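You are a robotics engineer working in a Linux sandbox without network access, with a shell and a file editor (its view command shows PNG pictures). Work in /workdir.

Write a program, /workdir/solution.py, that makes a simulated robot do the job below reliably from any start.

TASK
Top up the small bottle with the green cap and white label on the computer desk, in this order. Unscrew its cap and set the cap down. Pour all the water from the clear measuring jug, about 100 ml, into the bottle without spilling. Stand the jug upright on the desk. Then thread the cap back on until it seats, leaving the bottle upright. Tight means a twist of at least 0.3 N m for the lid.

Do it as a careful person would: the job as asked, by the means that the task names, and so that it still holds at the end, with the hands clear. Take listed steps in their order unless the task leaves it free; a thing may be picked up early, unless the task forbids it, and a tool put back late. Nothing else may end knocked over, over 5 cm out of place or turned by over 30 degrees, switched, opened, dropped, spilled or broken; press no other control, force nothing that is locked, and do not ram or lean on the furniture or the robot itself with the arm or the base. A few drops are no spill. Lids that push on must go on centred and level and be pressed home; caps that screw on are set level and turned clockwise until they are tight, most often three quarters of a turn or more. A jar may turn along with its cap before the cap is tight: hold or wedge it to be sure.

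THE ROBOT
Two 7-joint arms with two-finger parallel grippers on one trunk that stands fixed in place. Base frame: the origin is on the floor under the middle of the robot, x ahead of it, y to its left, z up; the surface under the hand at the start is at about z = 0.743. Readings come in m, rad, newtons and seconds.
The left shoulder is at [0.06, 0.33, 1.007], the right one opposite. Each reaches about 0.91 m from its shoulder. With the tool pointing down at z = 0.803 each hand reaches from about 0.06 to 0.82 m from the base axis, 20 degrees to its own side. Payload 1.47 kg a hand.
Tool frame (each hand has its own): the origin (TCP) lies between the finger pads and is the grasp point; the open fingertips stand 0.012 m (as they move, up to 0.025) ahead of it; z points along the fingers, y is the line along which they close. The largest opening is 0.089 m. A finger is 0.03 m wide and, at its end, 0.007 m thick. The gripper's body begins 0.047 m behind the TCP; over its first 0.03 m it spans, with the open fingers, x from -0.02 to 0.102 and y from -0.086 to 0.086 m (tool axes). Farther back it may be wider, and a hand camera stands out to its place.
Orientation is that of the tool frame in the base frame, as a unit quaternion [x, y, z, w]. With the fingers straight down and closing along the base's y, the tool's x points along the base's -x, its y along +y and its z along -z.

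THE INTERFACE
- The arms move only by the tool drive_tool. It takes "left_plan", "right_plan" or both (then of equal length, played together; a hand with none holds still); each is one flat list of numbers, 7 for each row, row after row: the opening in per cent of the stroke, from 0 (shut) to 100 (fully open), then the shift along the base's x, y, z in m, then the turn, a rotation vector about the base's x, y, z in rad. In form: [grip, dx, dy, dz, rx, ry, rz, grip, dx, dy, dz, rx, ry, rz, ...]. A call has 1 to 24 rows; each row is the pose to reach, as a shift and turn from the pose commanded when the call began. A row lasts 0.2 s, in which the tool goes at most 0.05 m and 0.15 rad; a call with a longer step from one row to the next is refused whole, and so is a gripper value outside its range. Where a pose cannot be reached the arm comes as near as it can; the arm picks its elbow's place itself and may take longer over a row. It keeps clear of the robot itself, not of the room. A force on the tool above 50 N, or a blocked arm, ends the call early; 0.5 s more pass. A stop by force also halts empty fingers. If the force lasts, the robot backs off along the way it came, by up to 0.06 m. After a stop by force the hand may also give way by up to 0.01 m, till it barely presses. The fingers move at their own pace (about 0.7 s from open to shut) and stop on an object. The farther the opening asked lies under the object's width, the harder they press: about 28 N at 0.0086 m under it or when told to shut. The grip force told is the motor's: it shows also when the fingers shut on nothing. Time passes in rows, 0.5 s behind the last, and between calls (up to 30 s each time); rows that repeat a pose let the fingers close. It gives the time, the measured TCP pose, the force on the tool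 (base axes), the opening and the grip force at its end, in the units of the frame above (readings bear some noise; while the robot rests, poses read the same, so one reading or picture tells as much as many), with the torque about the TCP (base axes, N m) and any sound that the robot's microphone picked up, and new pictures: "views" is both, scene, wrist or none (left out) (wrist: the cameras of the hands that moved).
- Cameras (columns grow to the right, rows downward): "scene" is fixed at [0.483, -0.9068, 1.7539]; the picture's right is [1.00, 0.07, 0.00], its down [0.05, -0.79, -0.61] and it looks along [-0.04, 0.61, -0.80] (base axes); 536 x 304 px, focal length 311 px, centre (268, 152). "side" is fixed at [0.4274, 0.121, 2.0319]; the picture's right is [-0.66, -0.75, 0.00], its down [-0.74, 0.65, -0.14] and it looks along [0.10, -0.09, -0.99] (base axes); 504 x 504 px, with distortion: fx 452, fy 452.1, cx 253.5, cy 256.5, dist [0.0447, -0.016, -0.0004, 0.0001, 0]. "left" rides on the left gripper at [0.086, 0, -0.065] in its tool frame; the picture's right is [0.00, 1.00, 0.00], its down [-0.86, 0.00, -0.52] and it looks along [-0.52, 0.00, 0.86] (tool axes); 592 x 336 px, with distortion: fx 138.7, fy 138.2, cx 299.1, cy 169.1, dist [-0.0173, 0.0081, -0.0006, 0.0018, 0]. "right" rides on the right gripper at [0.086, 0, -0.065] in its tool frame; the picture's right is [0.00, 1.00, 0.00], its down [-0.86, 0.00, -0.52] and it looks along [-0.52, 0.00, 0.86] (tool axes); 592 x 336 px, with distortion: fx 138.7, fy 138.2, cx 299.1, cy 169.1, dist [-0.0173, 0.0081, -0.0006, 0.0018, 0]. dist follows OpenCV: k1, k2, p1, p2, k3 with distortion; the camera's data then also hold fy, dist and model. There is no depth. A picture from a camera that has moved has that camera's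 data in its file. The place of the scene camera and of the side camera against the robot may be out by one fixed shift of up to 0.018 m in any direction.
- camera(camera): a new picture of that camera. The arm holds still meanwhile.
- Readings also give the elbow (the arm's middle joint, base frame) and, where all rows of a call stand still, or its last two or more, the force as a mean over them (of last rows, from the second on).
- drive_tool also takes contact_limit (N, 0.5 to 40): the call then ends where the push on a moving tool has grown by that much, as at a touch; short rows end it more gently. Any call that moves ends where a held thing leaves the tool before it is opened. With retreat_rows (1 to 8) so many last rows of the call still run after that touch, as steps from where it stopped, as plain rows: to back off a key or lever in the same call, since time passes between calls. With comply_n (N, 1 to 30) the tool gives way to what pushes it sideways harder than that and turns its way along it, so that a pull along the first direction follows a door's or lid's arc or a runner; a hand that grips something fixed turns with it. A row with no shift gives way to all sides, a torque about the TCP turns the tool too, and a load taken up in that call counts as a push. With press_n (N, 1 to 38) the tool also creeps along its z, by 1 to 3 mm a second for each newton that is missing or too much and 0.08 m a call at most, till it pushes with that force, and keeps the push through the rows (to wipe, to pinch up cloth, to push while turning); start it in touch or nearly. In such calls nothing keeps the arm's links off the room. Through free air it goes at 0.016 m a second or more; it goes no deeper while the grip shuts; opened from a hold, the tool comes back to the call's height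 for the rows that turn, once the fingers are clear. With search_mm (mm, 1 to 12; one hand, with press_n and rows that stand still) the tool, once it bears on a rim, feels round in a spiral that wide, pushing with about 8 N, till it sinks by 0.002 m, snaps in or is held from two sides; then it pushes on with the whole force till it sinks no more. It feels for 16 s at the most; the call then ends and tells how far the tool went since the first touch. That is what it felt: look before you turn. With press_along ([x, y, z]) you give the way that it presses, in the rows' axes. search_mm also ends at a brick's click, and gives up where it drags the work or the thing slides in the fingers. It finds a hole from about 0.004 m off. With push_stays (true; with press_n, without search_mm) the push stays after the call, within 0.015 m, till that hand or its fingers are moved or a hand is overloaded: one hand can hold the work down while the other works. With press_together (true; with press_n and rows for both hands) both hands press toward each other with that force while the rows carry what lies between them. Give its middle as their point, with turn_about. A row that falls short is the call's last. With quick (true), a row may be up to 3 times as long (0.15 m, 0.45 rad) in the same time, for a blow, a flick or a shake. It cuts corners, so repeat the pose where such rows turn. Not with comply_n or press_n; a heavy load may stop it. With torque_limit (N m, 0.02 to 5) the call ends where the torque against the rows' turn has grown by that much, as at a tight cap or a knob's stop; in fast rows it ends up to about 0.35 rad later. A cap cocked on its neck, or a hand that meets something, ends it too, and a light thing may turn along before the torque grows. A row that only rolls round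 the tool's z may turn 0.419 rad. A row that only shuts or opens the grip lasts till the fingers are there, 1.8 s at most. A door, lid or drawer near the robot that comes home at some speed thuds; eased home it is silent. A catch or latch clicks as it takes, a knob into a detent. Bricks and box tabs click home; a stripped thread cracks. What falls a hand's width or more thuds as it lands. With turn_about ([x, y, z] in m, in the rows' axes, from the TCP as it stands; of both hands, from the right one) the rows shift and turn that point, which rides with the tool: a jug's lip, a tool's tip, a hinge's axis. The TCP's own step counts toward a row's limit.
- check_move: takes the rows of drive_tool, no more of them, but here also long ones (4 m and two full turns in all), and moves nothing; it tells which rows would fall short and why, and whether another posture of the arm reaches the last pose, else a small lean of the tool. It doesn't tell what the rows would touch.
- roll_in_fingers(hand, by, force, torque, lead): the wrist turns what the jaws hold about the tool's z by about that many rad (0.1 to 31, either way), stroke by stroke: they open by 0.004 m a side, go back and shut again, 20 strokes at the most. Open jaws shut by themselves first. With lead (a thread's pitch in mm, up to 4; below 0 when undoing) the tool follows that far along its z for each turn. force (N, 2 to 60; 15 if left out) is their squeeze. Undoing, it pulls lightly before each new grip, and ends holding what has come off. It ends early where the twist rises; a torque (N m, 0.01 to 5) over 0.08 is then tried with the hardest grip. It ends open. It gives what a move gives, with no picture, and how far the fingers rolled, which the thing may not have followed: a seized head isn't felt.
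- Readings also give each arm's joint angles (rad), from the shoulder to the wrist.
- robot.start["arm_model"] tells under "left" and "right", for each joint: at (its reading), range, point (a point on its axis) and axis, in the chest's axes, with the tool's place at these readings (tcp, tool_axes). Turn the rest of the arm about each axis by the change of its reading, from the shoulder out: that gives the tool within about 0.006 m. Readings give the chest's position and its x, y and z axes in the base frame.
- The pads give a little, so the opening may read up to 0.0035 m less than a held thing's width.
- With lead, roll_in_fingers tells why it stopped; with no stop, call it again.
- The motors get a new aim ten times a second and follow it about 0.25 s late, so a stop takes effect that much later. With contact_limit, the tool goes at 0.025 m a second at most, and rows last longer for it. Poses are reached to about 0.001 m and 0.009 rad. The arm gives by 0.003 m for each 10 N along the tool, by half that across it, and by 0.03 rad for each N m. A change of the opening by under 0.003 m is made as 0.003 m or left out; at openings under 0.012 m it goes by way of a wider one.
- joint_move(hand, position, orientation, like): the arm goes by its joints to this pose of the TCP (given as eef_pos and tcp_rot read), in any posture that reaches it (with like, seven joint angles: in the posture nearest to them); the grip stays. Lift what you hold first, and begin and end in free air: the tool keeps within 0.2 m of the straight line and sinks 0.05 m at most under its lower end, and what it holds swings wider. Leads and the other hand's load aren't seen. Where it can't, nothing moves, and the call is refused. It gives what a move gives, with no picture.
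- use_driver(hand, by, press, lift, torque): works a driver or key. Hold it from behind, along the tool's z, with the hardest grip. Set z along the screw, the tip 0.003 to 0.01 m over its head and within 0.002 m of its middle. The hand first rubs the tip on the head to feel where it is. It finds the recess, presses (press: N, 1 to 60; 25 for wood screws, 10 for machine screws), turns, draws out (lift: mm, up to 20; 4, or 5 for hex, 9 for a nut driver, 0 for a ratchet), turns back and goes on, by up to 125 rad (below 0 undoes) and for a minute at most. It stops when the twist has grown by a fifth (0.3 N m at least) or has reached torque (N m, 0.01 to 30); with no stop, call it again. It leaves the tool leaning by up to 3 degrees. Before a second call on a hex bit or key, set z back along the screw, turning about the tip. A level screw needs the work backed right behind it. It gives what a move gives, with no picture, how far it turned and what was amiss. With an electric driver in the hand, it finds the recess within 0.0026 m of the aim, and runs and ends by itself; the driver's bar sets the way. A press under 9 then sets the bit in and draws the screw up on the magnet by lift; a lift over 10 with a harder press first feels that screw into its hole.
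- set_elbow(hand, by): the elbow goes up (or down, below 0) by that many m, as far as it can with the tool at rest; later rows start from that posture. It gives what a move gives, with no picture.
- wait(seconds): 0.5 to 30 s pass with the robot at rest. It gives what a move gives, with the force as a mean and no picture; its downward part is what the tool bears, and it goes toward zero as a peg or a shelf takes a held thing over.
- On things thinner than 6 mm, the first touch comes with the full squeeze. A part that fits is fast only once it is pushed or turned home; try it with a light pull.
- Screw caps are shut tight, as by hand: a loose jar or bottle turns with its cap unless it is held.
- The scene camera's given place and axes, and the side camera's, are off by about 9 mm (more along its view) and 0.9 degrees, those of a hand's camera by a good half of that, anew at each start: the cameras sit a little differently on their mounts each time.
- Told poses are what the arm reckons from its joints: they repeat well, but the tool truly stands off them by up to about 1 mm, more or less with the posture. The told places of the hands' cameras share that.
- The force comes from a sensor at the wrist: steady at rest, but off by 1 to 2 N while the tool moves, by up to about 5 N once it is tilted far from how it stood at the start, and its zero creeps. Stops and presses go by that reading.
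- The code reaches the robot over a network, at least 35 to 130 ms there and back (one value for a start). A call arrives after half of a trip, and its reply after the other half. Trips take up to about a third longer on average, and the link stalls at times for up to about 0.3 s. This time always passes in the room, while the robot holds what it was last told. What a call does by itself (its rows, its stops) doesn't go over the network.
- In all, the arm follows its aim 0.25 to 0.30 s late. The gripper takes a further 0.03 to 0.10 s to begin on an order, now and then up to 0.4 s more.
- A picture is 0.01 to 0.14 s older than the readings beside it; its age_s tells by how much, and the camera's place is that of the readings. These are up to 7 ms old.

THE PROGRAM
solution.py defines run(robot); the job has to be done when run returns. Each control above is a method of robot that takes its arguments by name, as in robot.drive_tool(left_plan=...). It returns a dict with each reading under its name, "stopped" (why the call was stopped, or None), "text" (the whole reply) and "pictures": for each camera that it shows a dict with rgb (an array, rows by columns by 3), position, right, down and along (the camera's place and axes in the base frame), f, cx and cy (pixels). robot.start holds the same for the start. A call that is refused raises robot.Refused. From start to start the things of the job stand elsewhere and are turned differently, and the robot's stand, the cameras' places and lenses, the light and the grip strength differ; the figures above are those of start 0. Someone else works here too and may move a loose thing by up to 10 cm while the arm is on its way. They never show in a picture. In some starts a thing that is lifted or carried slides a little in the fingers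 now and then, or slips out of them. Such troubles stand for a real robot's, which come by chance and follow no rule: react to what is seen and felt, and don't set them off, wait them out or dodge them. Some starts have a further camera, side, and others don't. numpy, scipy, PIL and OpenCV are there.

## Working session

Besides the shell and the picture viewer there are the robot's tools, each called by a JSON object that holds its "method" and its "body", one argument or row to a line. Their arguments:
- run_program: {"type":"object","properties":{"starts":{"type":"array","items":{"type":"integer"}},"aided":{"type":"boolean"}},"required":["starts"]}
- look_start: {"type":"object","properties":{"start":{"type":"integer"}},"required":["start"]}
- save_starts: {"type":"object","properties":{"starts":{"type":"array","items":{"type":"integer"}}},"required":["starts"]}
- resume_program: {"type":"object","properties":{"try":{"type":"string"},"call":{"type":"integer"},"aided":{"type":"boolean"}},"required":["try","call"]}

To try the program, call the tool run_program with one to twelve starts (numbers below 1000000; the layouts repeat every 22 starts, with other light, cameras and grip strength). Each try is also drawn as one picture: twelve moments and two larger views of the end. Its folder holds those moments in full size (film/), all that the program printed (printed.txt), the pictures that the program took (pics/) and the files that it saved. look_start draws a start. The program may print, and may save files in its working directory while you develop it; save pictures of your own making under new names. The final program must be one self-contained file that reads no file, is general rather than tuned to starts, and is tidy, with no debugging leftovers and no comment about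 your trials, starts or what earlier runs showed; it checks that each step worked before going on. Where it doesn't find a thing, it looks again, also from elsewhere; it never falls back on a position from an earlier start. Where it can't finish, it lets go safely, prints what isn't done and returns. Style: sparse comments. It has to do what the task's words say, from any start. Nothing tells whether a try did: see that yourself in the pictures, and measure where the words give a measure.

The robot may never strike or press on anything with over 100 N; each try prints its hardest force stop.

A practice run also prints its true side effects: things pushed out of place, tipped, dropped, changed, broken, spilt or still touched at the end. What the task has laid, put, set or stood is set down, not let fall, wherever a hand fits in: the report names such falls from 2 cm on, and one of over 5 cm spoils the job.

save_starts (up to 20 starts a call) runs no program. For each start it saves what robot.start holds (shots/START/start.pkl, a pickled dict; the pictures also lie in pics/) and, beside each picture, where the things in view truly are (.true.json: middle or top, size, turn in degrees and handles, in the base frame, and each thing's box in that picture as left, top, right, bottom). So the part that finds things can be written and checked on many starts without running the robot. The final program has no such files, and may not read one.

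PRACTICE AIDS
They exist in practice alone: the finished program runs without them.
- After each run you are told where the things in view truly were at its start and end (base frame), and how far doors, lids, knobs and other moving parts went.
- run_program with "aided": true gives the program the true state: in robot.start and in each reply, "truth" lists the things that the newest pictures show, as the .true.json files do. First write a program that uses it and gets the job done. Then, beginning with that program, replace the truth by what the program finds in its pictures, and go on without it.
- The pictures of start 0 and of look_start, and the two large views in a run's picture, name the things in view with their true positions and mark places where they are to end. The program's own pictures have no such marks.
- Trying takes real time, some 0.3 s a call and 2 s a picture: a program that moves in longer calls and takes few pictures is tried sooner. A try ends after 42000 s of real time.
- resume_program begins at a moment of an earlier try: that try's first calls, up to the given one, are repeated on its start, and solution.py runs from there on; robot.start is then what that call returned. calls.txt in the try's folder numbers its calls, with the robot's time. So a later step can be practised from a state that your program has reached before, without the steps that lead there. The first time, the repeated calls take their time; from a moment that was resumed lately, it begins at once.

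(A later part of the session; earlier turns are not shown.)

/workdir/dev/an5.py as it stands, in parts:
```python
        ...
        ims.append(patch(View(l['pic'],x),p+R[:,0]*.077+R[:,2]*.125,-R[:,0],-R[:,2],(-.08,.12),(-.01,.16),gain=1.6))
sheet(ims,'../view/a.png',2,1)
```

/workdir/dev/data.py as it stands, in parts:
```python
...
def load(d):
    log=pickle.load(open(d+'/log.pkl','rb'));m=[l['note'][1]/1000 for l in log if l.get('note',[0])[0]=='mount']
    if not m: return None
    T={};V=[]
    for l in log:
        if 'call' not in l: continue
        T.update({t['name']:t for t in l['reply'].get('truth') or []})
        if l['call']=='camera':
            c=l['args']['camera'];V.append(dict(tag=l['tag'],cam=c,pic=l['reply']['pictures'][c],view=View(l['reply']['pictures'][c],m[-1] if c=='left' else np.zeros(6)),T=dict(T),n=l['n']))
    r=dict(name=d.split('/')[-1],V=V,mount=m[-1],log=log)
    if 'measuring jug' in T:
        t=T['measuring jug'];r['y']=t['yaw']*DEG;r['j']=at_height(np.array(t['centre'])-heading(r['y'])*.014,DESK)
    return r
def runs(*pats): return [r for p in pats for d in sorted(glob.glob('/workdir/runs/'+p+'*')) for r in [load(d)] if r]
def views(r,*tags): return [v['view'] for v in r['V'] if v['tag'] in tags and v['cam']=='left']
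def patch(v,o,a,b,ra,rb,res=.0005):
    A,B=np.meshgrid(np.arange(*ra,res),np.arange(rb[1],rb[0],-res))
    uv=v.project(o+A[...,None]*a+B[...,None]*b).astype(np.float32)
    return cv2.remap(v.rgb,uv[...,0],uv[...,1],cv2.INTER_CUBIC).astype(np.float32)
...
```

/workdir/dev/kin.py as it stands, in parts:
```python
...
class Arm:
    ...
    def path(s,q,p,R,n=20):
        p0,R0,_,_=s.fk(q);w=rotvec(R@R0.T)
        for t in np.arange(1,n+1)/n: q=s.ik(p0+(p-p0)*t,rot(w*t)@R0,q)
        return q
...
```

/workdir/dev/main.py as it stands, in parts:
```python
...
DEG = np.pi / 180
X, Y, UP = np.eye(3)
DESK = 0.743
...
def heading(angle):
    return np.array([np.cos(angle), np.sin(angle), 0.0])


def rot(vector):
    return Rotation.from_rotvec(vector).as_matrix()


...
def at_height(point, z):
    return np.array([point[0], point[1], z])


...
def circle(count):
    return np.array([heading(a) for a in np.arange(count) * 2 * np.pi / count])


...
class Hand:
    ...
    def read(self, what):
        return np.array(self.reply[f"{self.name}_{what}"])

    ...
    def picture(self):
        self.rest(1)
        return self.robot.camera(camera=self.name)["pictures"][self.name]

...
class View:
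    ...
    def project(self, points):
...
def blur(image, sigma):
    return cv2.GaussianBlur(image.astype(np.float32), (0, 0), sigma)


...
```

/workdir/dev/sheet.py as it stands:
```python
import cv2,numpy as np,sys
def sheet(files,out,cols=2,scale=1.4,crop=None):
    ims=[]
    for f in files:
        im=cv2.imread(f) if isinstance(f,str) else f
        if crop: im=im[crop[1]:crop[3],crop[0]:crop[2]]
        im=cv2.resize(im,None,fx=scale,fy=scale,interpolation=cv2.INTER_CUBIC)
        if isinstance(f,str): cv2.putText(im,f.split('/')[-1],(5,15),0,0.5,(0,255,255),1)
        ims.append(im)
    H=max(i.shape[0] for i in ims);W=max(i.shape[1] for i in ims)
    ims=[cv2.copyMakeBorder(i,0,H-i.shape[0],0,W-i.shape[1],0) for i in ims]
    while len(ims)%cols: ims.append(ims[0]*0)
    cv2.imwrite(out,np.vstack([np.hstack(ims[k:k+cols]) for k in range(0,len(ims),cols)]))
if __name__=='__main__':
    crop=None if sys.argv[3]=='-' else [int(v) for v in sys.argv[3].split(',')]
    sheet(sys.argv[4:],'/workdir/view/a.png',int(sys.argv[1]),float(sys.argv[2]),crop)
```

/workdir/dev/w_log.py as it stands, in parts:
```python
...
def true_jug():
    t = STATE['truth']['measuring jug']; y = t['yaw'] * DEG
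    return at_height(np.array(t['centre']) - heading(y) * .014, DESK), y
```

View /workdir/view/a.png

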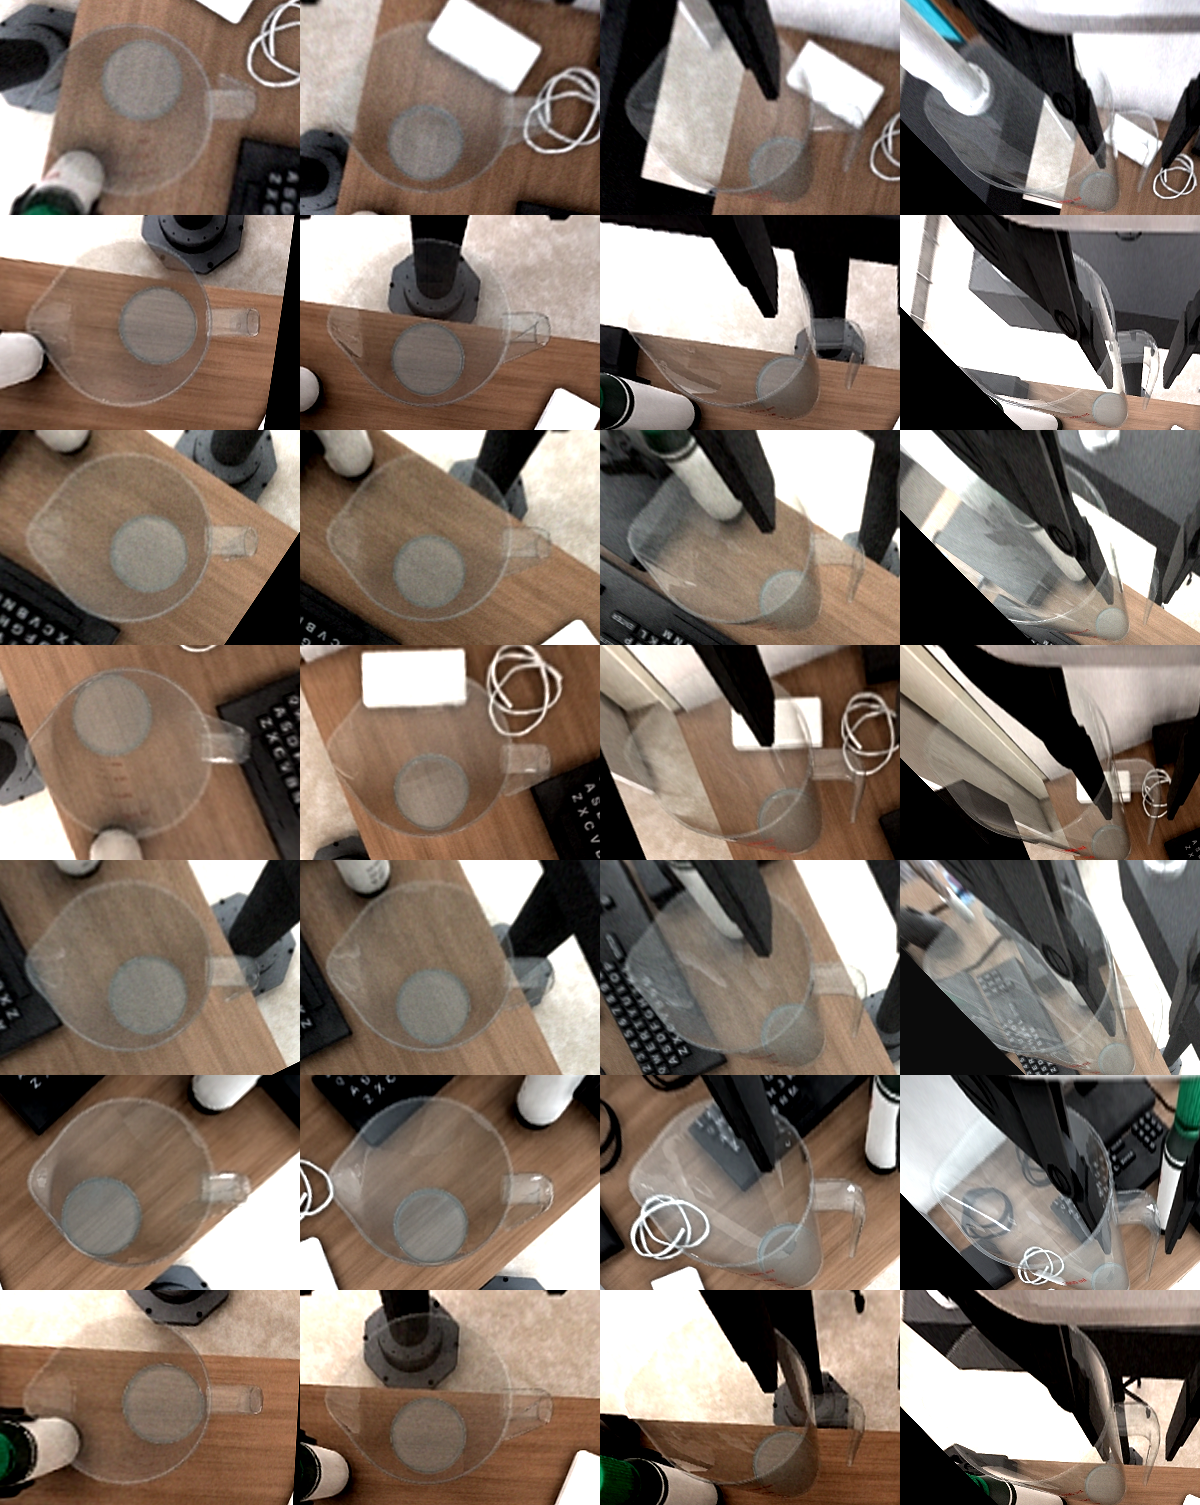

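```bash
cd /workdir/dev && cat > t5.py <<'EOF'
from data import *
R=runs('016','017');A=[];B=[];C=[]
def hp(im,s=5):
    g=np.sqrt(np.maximum(im[...,2],0));return np.tanh((blur(g,1.5)-blur(g,s*2))/.25)
for r in R:
    u=heading(r['y']);w=np.cross(UP,u)
    A+=[hp(patch(v,r['j']+UP*.145,u,w,(-.09,.12),(-.075,.075),.00025)) for v in views(r,'top')]
    B+=[hp(patch(v,r['j']-w*.009,u,UP,(.03,.13),(.01,.16),.00025)) for v in views(r,'around')]
    C+=[patch(v,r['j']+UP*.018,u,w,(-.07,.07),(-.075,.075),.00025) for v in views(r,'top')]
def grid(m,ra,rb):
    im=cv2.cvtColor(np.clip(m*150+110,0,255).astype(np.uint8),cv2.COLOR_GRAY2BGR)
    for t in range(-20,20):
        for s in range(-20,20): cv2.circle(im,(int(round((t/100-ra)/.00025)),int(round((rb-s/100)/.00025))),2 if t%5==0 and s%5==0 else 1,(0,0,255),-1)
    return im
A=np.mean(A,0);A[1:]=(A[1:]+A[1:][::-1])/2
cv2.imwrite('../view/a.png',np.hstack([grid(A,-.09,.075)[:600],grid(np.mean(B,0),.03,.16)[:600]]))
rs=np.arange(.05,.078,.0001)
for a in [0,3,6,9,12,15,20,25,30,35,40,45,50,60,90,120,150,165]:
    p=ndimage.map_coordinates(A,[(.075-rs*np.sin(a*DEG))/.00025,(.09-rs*np.cos(a*DEG))/.00025]);print(a,round(rs[p.argmax()]*1000,1),end='; ')
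C=np.median(C,0);yy,xx=np.indices(C.shape[:2]);rr=np.hypot(xx-280,yy-300)/4
print();print([(k,C[(rr>=k-1)&(rr<k+1)].mean(0).round().astype(int).tolist()) for k in range(38,62,2)])
EOF
python3 t5.py
```

```text
0 71.0; 3 70.5; 6 69.4; 9 68.3; 12 66.3; 15 64.7; 20 62.3; 25 60.7; 30 59.8; 35 59.5; 40 59.3; 45 59.3; 50 59.2; 60 59.0; 90 58.7; 120 58.2; 150 58.1; 165 58.0; 
[(38, [107, 100, 93]), (40, [107, 100, 93]), (42, [105, 99, 92]), (44, [102, 97, 91]), (46, [98, 94, 89]), (48, [96, 91, 85]), (50, [97, 87, 80]), (52, [97, 84, 74]), (54, [99, 83, 72]), (56, [100, 84, 72]), (58, [100, 84, 73]), (60, [101, 85, 73])]
```

View /workdir/view/a.png

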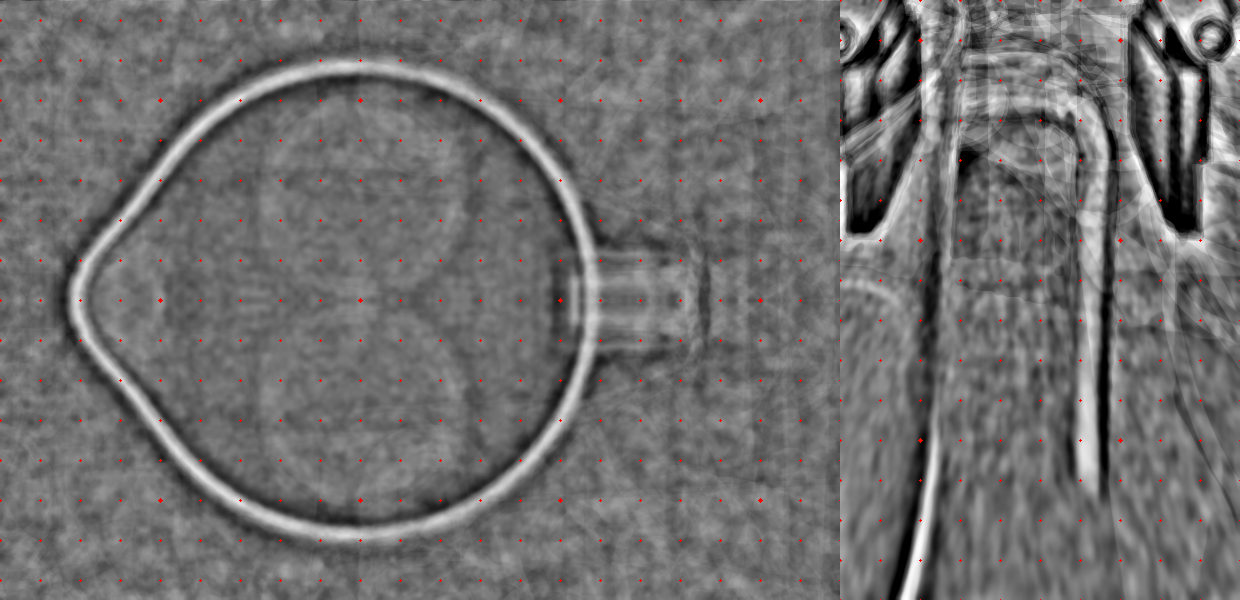

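```bash
cd /workdir && sed -i 's/\*\.014,DESK/*.0147,DESK/' dev/data.py && sed -i 's/\* \.014, DESK/* .0147, DESK/' dev/w_log.py && cat > src/p4_jug.py <<'EOF'
# ---------------------------------------------------------------- seeing the desk and the jug

def sample(image, pixels):
    flat = pixels.reshape(-1, pixels.shape[-2], 2).astype(np.float32)
    parts = [cv2.remap(image, flat[k:k + 30000], None, cv2.INTER_LINEAR) for k in range(0, len(flat), 30000)]
    return np.concatenate(parts).reshape(pixels.shape[:-1] + image.shape[2:])


class Plan:
    """The desk from above: where it shows bare wood, and where the grey of the jug's water."""

    CELL = 0.004
    POINTS = np.stack(np.meshgrid(np.arange(0.2, 0.95, CELL), np.arange(-0.4, 0.55, CELL), DESK, indexing="ij"), -1)[:, :, 0]

    def __init__(self, views):
        wood, grey, weights = [], [], []
        for view in views:
            red, green, blue = sample(blur(view.rgb, 0.7), view.project(self.POINTS + 0.005 * UP)).transpose(2, 0, 1)
            light = red + green + blue
            warmth = (red - blue) / (light + 20)
            offset = self.POINTS - view.origin
            weight = (light > 0) * (offset[..., 2] / np.linalg.norm(offset, axis=-1)) ** 4
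            brown = (weight > 0.25) & (warmth > 0.6 * np.percentile(warmth[weight > 0.25], 90))
            warmth, light = warmth / np.median(warmth[brown]), light / np.median(light[brown])
            wood.append(weight * (warmth > 0.62) * (light > 0.35) * (light < 1.6))
            grey.append(weight * np.clip((0.85 - warmth) / 0.4, 0, 1) * (light > 0.7) * (light < 1.45))
            weights.append(weight)
        total = np.sum(weights, 0) + 0.02
        self.wood, self.grey = np.sum(wood, 0) / total, np.sum(grey, 0) / total

    def around(self, values, inner, outer):
        steps = np.arange(-int(outer / self.CELL), int(outer / self.CELL) + 1) * self.CELL
        radius = np.hypot(*np.meshgrid(steps, steps))
        kernel = ((radius >= inner) & (radius <= outer)).astype(float)
        return cv2.filter2D(values.astype(float), -1, kernel / kernel.sum(), borderType=cv2.BORDER_CONSTANT)

    def jug_guesses(self):
        score = self.around(self.grey, 0, 0.046) - self.around(self.grey, 0.056, 0.075)
        score *= np.minimum(self.around(self.wood, 0.056, 0.075), 0.5)
        for _ in range(3):
            best = self.POINTS[np.unravel_index(score.argmax(), score.shape)]
            self.best = score.max()
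            yield best
            score[np.linalg.norm(self.POINTS - best, axis=-1) < 0.07] = 0


# The jug's frame: origin under its axis, x toward the handle.
JUG_R, JUG_H, HANDLE_REACH = 0.0587, 0.145, 0.101


def jug_edges(half=0.0085, bar=0.135):
    """Short strokes along the edges that catch the light: the rim with its spout, and the handle."""
    angles = np.linspace(-180, 180, 121)
    radii = JUG_R + 0.0116 * np.exp(-(angles / 17) ** 2)
    curves = [np.array([JUG_H * UP - r * heading(a * DEG) for a, r in zip(angles, radii)])]
    for side in (-half, half):
        curves.append(np.linspace([0.061, side, bar], [0.088, side, bar], 14))
        curves.append(np.linspace([0.0955, side, 0.122], [0.092, side, 0.04], 10))
    return np.vstack([np.stack([c[:-1], c[1:]], 1) for c in curves])


JUG_EDGES = jug_edges()


class Ridges:
    """Tells how well strokes in space lie on thin light lines of a picture."""

    def __init__(self, view, sigma):
        self.view = view
        image = blur(np.sqrt(view.rgb @ [0.1, 0.3, 0.6]), sigma)
        bends = np.stack([cv2.Sobel(image, -1, *order) for order in ((2, 0), (1, 1), (0, 2))], -1)
        self.bends = bends / max(3 * np.median(np.abs(bends[..., ::2])), 0.1 / sigma ** 2)

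    def match(self, strokes):
        a, b = self.view.project(strokes[..., 0, :]), self.view.project(strokes[..., 1, :])
        xx, xy, yy = np.moveaxis(sample(self.bends, (a + b) / 2), -1, 0)
        dx, dy = np.moveaxis(b - a, -1, 0)
        return np.tanh(-(xx * dy * dy - 2 * xy * dx * dy + yy * dx * dx) / (dx * dx + dy * dy + 0.05))


def grid(*ranges):
    return np.stack(np.meshgrid(*ranges, indexing="ij"), -1).reshape(-1, len(ranges))


def fit_jug(views, base, yaw=None, within=0.02):
    """Place and handle heading of the standing jug near a guess, and a score from 0 to 1."""
    def best(ridges, poses, edges):
        turns = Rotation.from_rotvec(poses[:, 2:] * UP).as_matrix()
        strokes = edges @ turns.transpose(0, 2, 1)[:, None] + (poses * [1, 1, 0] + DESK * UP)[:, None, None]
        scores = np.mean([r.match(strokes).mean(-1) for r in ridges], 0)
        return poses[scores.argmax()], scores.max()

    coarse, fine = ([Ridges(view, sigma) for view in views] for sigma in (1.5, 1.0))
    wide, near = np.arange(-within, within + 1e-6, 0.0015), np.arange(-3, 4)
    pose, _ = best(coarse, grid(wide + base[0], wide + base[1], [0]), JUG_EDGES[:120:2])
    yaws = np.arange(0, 360, 2) * DEG if yaw is None else yaw + 2 * DEG * np.arange(-6, 7)
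    pose, _ = best(coarse, pose + grid(near[2:5] * 0.001, near[2:5] * 0.001, yaws), JUG_EDGES)
    for step in (0.0005, 0.00015):
        pose, score = best(fine, pose + grid(near * step, near * step, near * step * 25), JUG_EDGES)
    return at_height(pose, DESK), pose[2], score


EOF
cat src/p*.py > dev/main.py; cd dev && cat > t6.py <<'EOF'
from data import *
import time
def wrap(a): return (a/DEG+180)%360-180
ims=[]
for r in runs('016','017'):
    t=time.time();P=Plan(views(r,'cal'));G=[(g,P.best) for g in P.jug_guesses()];t1=time.time()-t
    o=f"{r['name']:12} {(G[0][0]-r['j'])[:2]*1000} {G[0][1]:.2f}/{G[1][1]:.2f} "
    V=views(r,'top','pre')
    for vs in (V[:1],V[1:2],V[2:],V[:2],V):
        t=time.time();b,y,s=fit_jug(vs,G[0][0]);e=(b-r['j'])*1000;o+=f"| {e[0]:4.1f} {e[1]:4.1f} {wrap(y-r['y']):5.1f} s{s:.2f} "
    print(o,f"false {fit_jug(V[:1],r['j']+[.04,.03,0])[2]:.2f} {t1:.1f}s {time.time()-t:.1f}s")
    P=Plan(views(r,'cal')+V[:1]);ims.append((np.dstack([P.grey,P.grey,P.wood])*255).astype(np.uint8))
sheet(ims,'../view/a.png',4,1.3)
EOF
python3 t6.py
```

```text
016_start15  [-6.8  1.3] 0.39/0.15 |  1.0  0.1   1.4 s0.72 |  0.7 -0.0  -0.1 s0.74 |  1.1  1.2  -0.2 s0.57 |  0.7 -0.0   0.3 s0.71 |  0.7  0.3   0.3 s0.61  false 0.25 0.1s 0.3s
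016_start21  [2.7 3.5] 0.29/0.12 | -1.0 -1.3   0.8 s0.82 | -1.2 -1.5   0.7 s0.66 |  1.2  0.8   0.0 s0.56 | -1.1 -1.5   0.8 s0.74 |  0.0 -0.9   0.3 s0.65  false 0.17 0.1s 0.3s
017_start0   [1.4 6.1] 0.27/0.13 | -0.1 -1.3   1.1 s0.78 |  0.4  0.1   0.2 s0.66 | -0.8 -0.6  -0.2 s0.54 |  0.2 -0.8   0.7 s0.70 | -0.4 -0.7   0.2 s0.63  false 0.19 0.1s 0.3s
017_start1   [-1.   3.6] 0.34/0.13 | -0.0 -1.1   0.2 s0.78 | -0.5 -1.1  -0.7 s0.75 | -0.9 -0.6  -0.1 s0.70 | -0.4 -1.1  -0.5 s0.75 | -0.5 -0.9  -0.5 s0.69  false 0.19 0.1s 0.3s
017_start12  [-0.2  5.2] 0.29/0.16 |  0.4 -0.6  -0.7 s0.84 | -0.4 -0.5  -0.9 s0.72 | -0.9  0.3   2.4 s0.55 | -0.2 -0.6  -0.9 s0.77 | -0.2 -0.2  -0.7 s0.63  false 0.25 0.1s 0.3s
017_start14  [0.6 6.5] 0.29/0.14 | -0.7 -0.2  -0.2 s0.85 | -0.5  0.1  -0.7 s0.72 | -7.7 21.1 136.2 s0.28 | -0.5 -0.2  -0.5 s0.79 | -0.2  0.1  -0.7 s0.67  false 0.17 0.0s 0.3s
017_start17  [-0.2  2.4] 0.31/0.15 | -0.9 -0.9  -0.7 s0.81 | -0.7 -0.9  -1.4 s0.75 | -0.2 -0.4  -1.5 s0.71 | -0.9 -0.9  -0.7 s0.78 | -0.6 -0.7  -1.3 s0.74  false 0.22 0.0s 0.3s
017_start18  [7.2 0.1] 0.29/0.12 | -0.7 -0.4   0.5 s0.74 |  0.7 -1.1  -1.1 s0.82 | -1.0 -1.3  -1.8 s0.78 |  0.2 -1.2  -0.7 s0.73 | -0.7 -0.8  -0.4 s0.73  false 0.26 0.0s 0.3s
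017_start19  [-5.8  9.7] 0.32/0.12 |  0.2 -1.5  -0.8 s0.70 |  0.7 -0.7  -0.5 s0.76 |  1.1 -1.7   0.4 s0.45 |  0.4 -1.1  -0.7 s0.72 |  0.4 -1.3  -0.5 s0.61  false 0.22 0.0s 0.3s
017_start2   [3.3 6. ] 0.32/0.12 | -0.2 -0.3  -1.5 s0.80 | -0.2 -0.6  -2.7 s0.85 | -1.2 -0.5  -1.1 s0.69 | -0.3 -0.5  -2.5 s0.81 | -0.7 -0.6  -1.8 s0.75  false 0.18 0.0s 0.3s
017_start37  [-6.8  1.3] 0.39/0.16 |  0.6  0.7   1.5 s0.69 |  0.4  0.1   1.0 s0.77 |  0.0  1.8   0.7 s0.61 |  0.4  0.3   1.0 s0.72 |  0.4  0.3   1.0 s0.61  false 0.22 0.0s 0.3s
017_start7   [-5.   7.6] 0.30/0.14 | -0.9 -0.9 -118.8 s0.62 | -0.8 -0.9  -0.2 s0.82 |  1.0 -0.1   0.5 s0.78 | -0.9 -1.1  -0.1 s0.73 | -0.5 -0.6   1.0 s0.71  false 0.20 0.0s 0.3s
```

View /workdir/view/a.png

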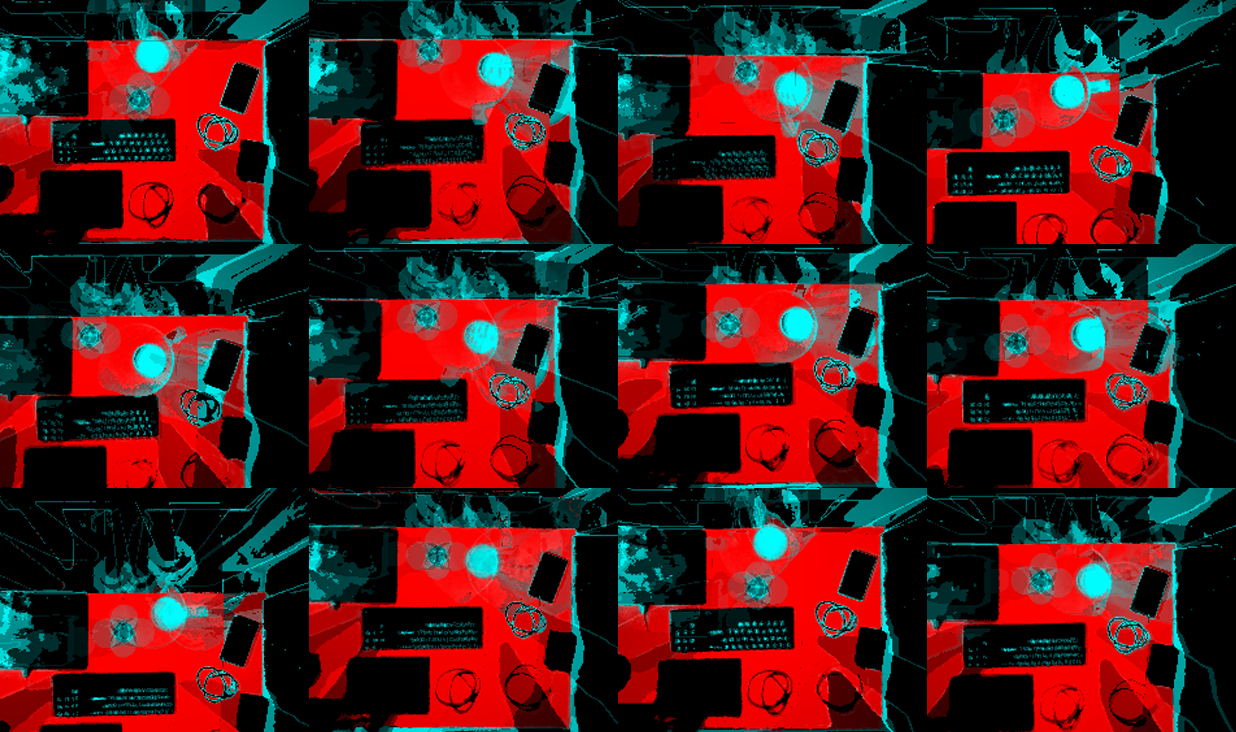

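```bash
cd /workdir/dev && cat > t7.py <<'EOF'
from data import *
R=runs('016','017');D=[]
for r in R:
    V=views(r,'top','pre');b,y,s=fit_jug(V,r['j'],r['y'],.004)
    for k,v in enumerate(views(r,'top','pre','around')): D.append((k,Ridges(v,1.),b,rot(r['y']*UP)))
ys=np.arange(-.016,.0161,.0005);ims=[]
for part in (0,1):
  zs=np.arange(.146,.122,-.0005) if part==0 else np.arange(.108,.084,-.0005)
  for ks in ((0,),(1,),(2,),(3,),(0,1,2,3)):
    S=np.array([[np.linspace([.063,y,z],[.083,y,z],9) if part==0 else np.linspace([z,y,.118],[z-.003,y,.05],9) for y in ys] for z in zs]);S=np.stack([S[:,:,:-1],S[:,:,1:]],3)
    m=np.mean([g.match(S@T.T+b).mean(-1) for k,g,b,T in D if k in ks],0)
    im=cv2.resize(np.clip(m*120+128,0,255).astype(np.uint8),None,fx=4,fy=4,interpolation=0);im=cv2.cvtColor(im,8);im[2::40,10::40]=(0,0,255);im[3::40,10::40]=(0,0,255);ims.append(im)
    for h in (slice(0,26),slice(39,None)):
        i,j=np.unravel_index(m[:,h].argmax(),m[:,h].shape);print(part,ks,round(ys[h][j]*1000,1),round(zs[i]*1000,1),round(float(m[:,h].max()),2),end=' | ')
    print()
sheet(ims,'../view/a.png',5,1)
EOF
python3 t7.py
```

```text
0 (0,) -8.0 134.0 0.64 | 0 (0,) 9.0 131.0 0.77 | 
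0 (1,) -7.5 131.0 0.85 | 0 (1,) 13.0 123.0 0.74 | 
0 (2,) -3.5 126.5 0.93 | 0 (2,) 16.0 127.0 0.51 | 
0 (3,) -4.0 130.5 0.51 | 0 (3,) 6.0 123.0 0.57 | 
0 (0, 1, 2, 3) -8.0 133.5 0.7 | 0 (0, 1, 2, 3) 9.0 134.5 0.5 | 
1 (0,) -10.0 100.0 0.31 | 1 (0,) 11.5 92.5 0.46 | 
1 (1,) -8.0 100.0 0.43 | 1 (1,) 14.0 108.0 0.39 | 
1 (2,) -9.5 94.5 0.71 | 1 (2,) 4.5 98.0 0.71 | 
1 (3,) -13.5 93.5 0.65 | 1 (3,) 4.0 98.0 0.56 | 
1 (0, 1, 2, 3) -10.5 94.5 0.47 | 1 (0, 1, 2, 3) 6.5 98.5 0.38 | 
```

View /workdir/view/a.png

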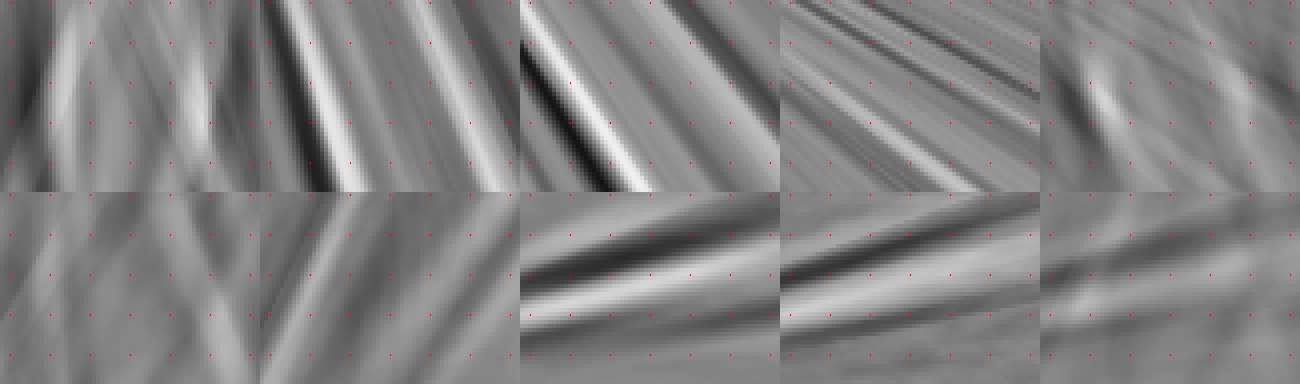

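```bash
cd /workdir && python3 - <<'EOF'
s=open('src/p4_jug.py').read()
s=s.replace("def jug_edges(half=0.0085, bar=0.135)","def jug_edges()").replace("""    for side in (-half, half):
        curves.append(np.linspace([0.061, side, bar], [0.088, side, bar], 14))
        curves.append(np.linspace([0.0955, side, 0.122], [0.092, side, 0.04], 10))""","""    for side in (-1, 1):
        curves.append(np.linspace([0.061, 0.0085 * side, 0.1335], [0.086, 0.0085 * side, 0.1335], 18))
        curves.append(np.linspace([0.0945, 0.0095 * side, 0.12], [0.0912, 0.0095 * side, 0.042], 8))""")
open('src/p4_jug.py','w').write(s)
EOF
cat src/p*.py > dev/main.py; cd dev; python3 t6.py | cut -c1-12,34-160
cd ..; ls runs/009_start5/pics/*.png runs/011_start5/pics/*.png runs/012_start5/pics/*.png | tr '\n' ' ' | sed 's/runs.//g; s/_start5.pics//g'
```

```text
016_start15 5 |  0.9  0.1   1.2 s0.75 |  0.9 -0.0   0.1 s0.75 |  1.0  1.0   0.8 s0.57 |  0.9 -0.0   0.5 s0.73 |  0.6  0.2   0.8 s0.64  fals
016_start21 | -0.8 -1.4   0.6 s0.84 | -1.5 -1.4   1.5 s0.67 |  1.2  0.8   0.8 s0.53 | -1.2 -1.5   1.3 s0.75 |  0.2 -0.9   0.7 s0.64  false 
017_start0  | -0.1 -1.3   0.9 s0.79 |  0.2  0.1   0.5 s0.68 | -0.5 -0.6   0.5 s0.52 |  0.1 -0.7   0.9 s0.71 | -0.3 -0.6   0.7 s0.64  false 
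017_start1  3 | -0.0 -1.1   0.3 s0.86 | -0.5 -0.9  -0.5 s0.74 | -1.0 -0.7   0.4 s0.73 | -0.4 -1.1   0.0 s0.78 | -0.5 -0.9  -0.2 s0.72  fals
017_start12 6 |  0.4 -0.5  -0.7 s0.84 | -0.4 -0.5  -0.5 s0.74 | -1.1  0.3   2.8 s0.54 | -0.2 -0.7  -0.5 s0.77 | -0.2 -0.2  -0.2 s0.64  fals
017_start14 | -0.7 -0.2  -0.4 s0.88 | -0.7  0.2   0.0 s0.73 | -7.9 21.6 135.7 s0.29 | -0.5 -0.2  -0.5 s0.80 | -0.2  0.1  -0.5 s0.68  false 
017_start17 5 | -0.9 -1.1  -0.4 s0.84 | -0.9 -0.8  -0.7 s0.78 | -0.6 -0.3  -0.7 s0.74 | -0.9 -1.1  -0.5 s0.81 | -0.7 -0.7  -0.7 s0.77  fals
017_start18 | -0.8 -0.6   0.9 s0.80 |  0.7 -0.9   0.5 s0.87 | -0.8 -0.9  -0.3 s0.85 |  0.2 -1.1   0.2 s0.79 | -0.2 -1.4   0.0 s0.80  false 
017_start19 2 |  0.2 -1.5  -0.1 s0.74 |  0.9 -0.3   0.3 s0.77 | -1.2 -4.8  -0.5 s0.51 |  0.4 -1.2  -0.1 s0.74 |  0.4 -1.5   0.2 s0.62  fals
017_start2  | -0.3 -0.3  -1.3 s0.84 | -0.3 -0.6  -2.4 s0.86 | -1.3 -0.5  -0.2 s0.70 | -0.3 -0.5  -2.2 s0.83 | -0.8 -0.5  -1.5 s0.76  false 
017_start37 6 |  0.6  0.7   1.5 s0.73 |  0.5 -0.0   2.7 s0.81 | -0.1  1.7   1.0 s0.63 |  0.4  0.3   1.3 s0.75 |  0.5  0.3   1.0 s0.65  fals
017_start7  4 | -1.1 -0.9 -29.8 s0.63 | -0.7 -0.8   1.0 s0.85 |  0.1  0.1   1.7 s0.80 | -0.7 -1.1   1.2 s0.77 | -0.4 -0.7   1.5 s0.76  fals
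009/085_left.png 009/235_left.png 009/240_left.png 009/243_left.png 011/104_right.png 011/106_right.png 011/109_right.png 011/111_right.png 011/114_right.png 011/116_right.png 011/119_right.png 011/121_right.png 011/123_right.png 011/126_right.png 011/127_left.png 012/103_right.png 012/106_right.png 012/108_right.png 012/109_left.png 
```

```bash
cd /workdir && python3 - <<'EOF'
import sys;sys.path.insert(0,'dev')
from data import *
R=runs('017')
b=[[v['pic']['rgb'][...,::-1].copy() for v in r['V'] if v['tag']=='back'][0] for r in R[:2]]
sheet(['runs/010_start5/pics/102_right.png','runs/012_start5/pics/103_right.png','runs/010_start5/pics/093_left.png','runs/010_start5/pics/112_left.png']+b,'view/a.png',2,1.3)
EOF
```

```text
(no output)
```

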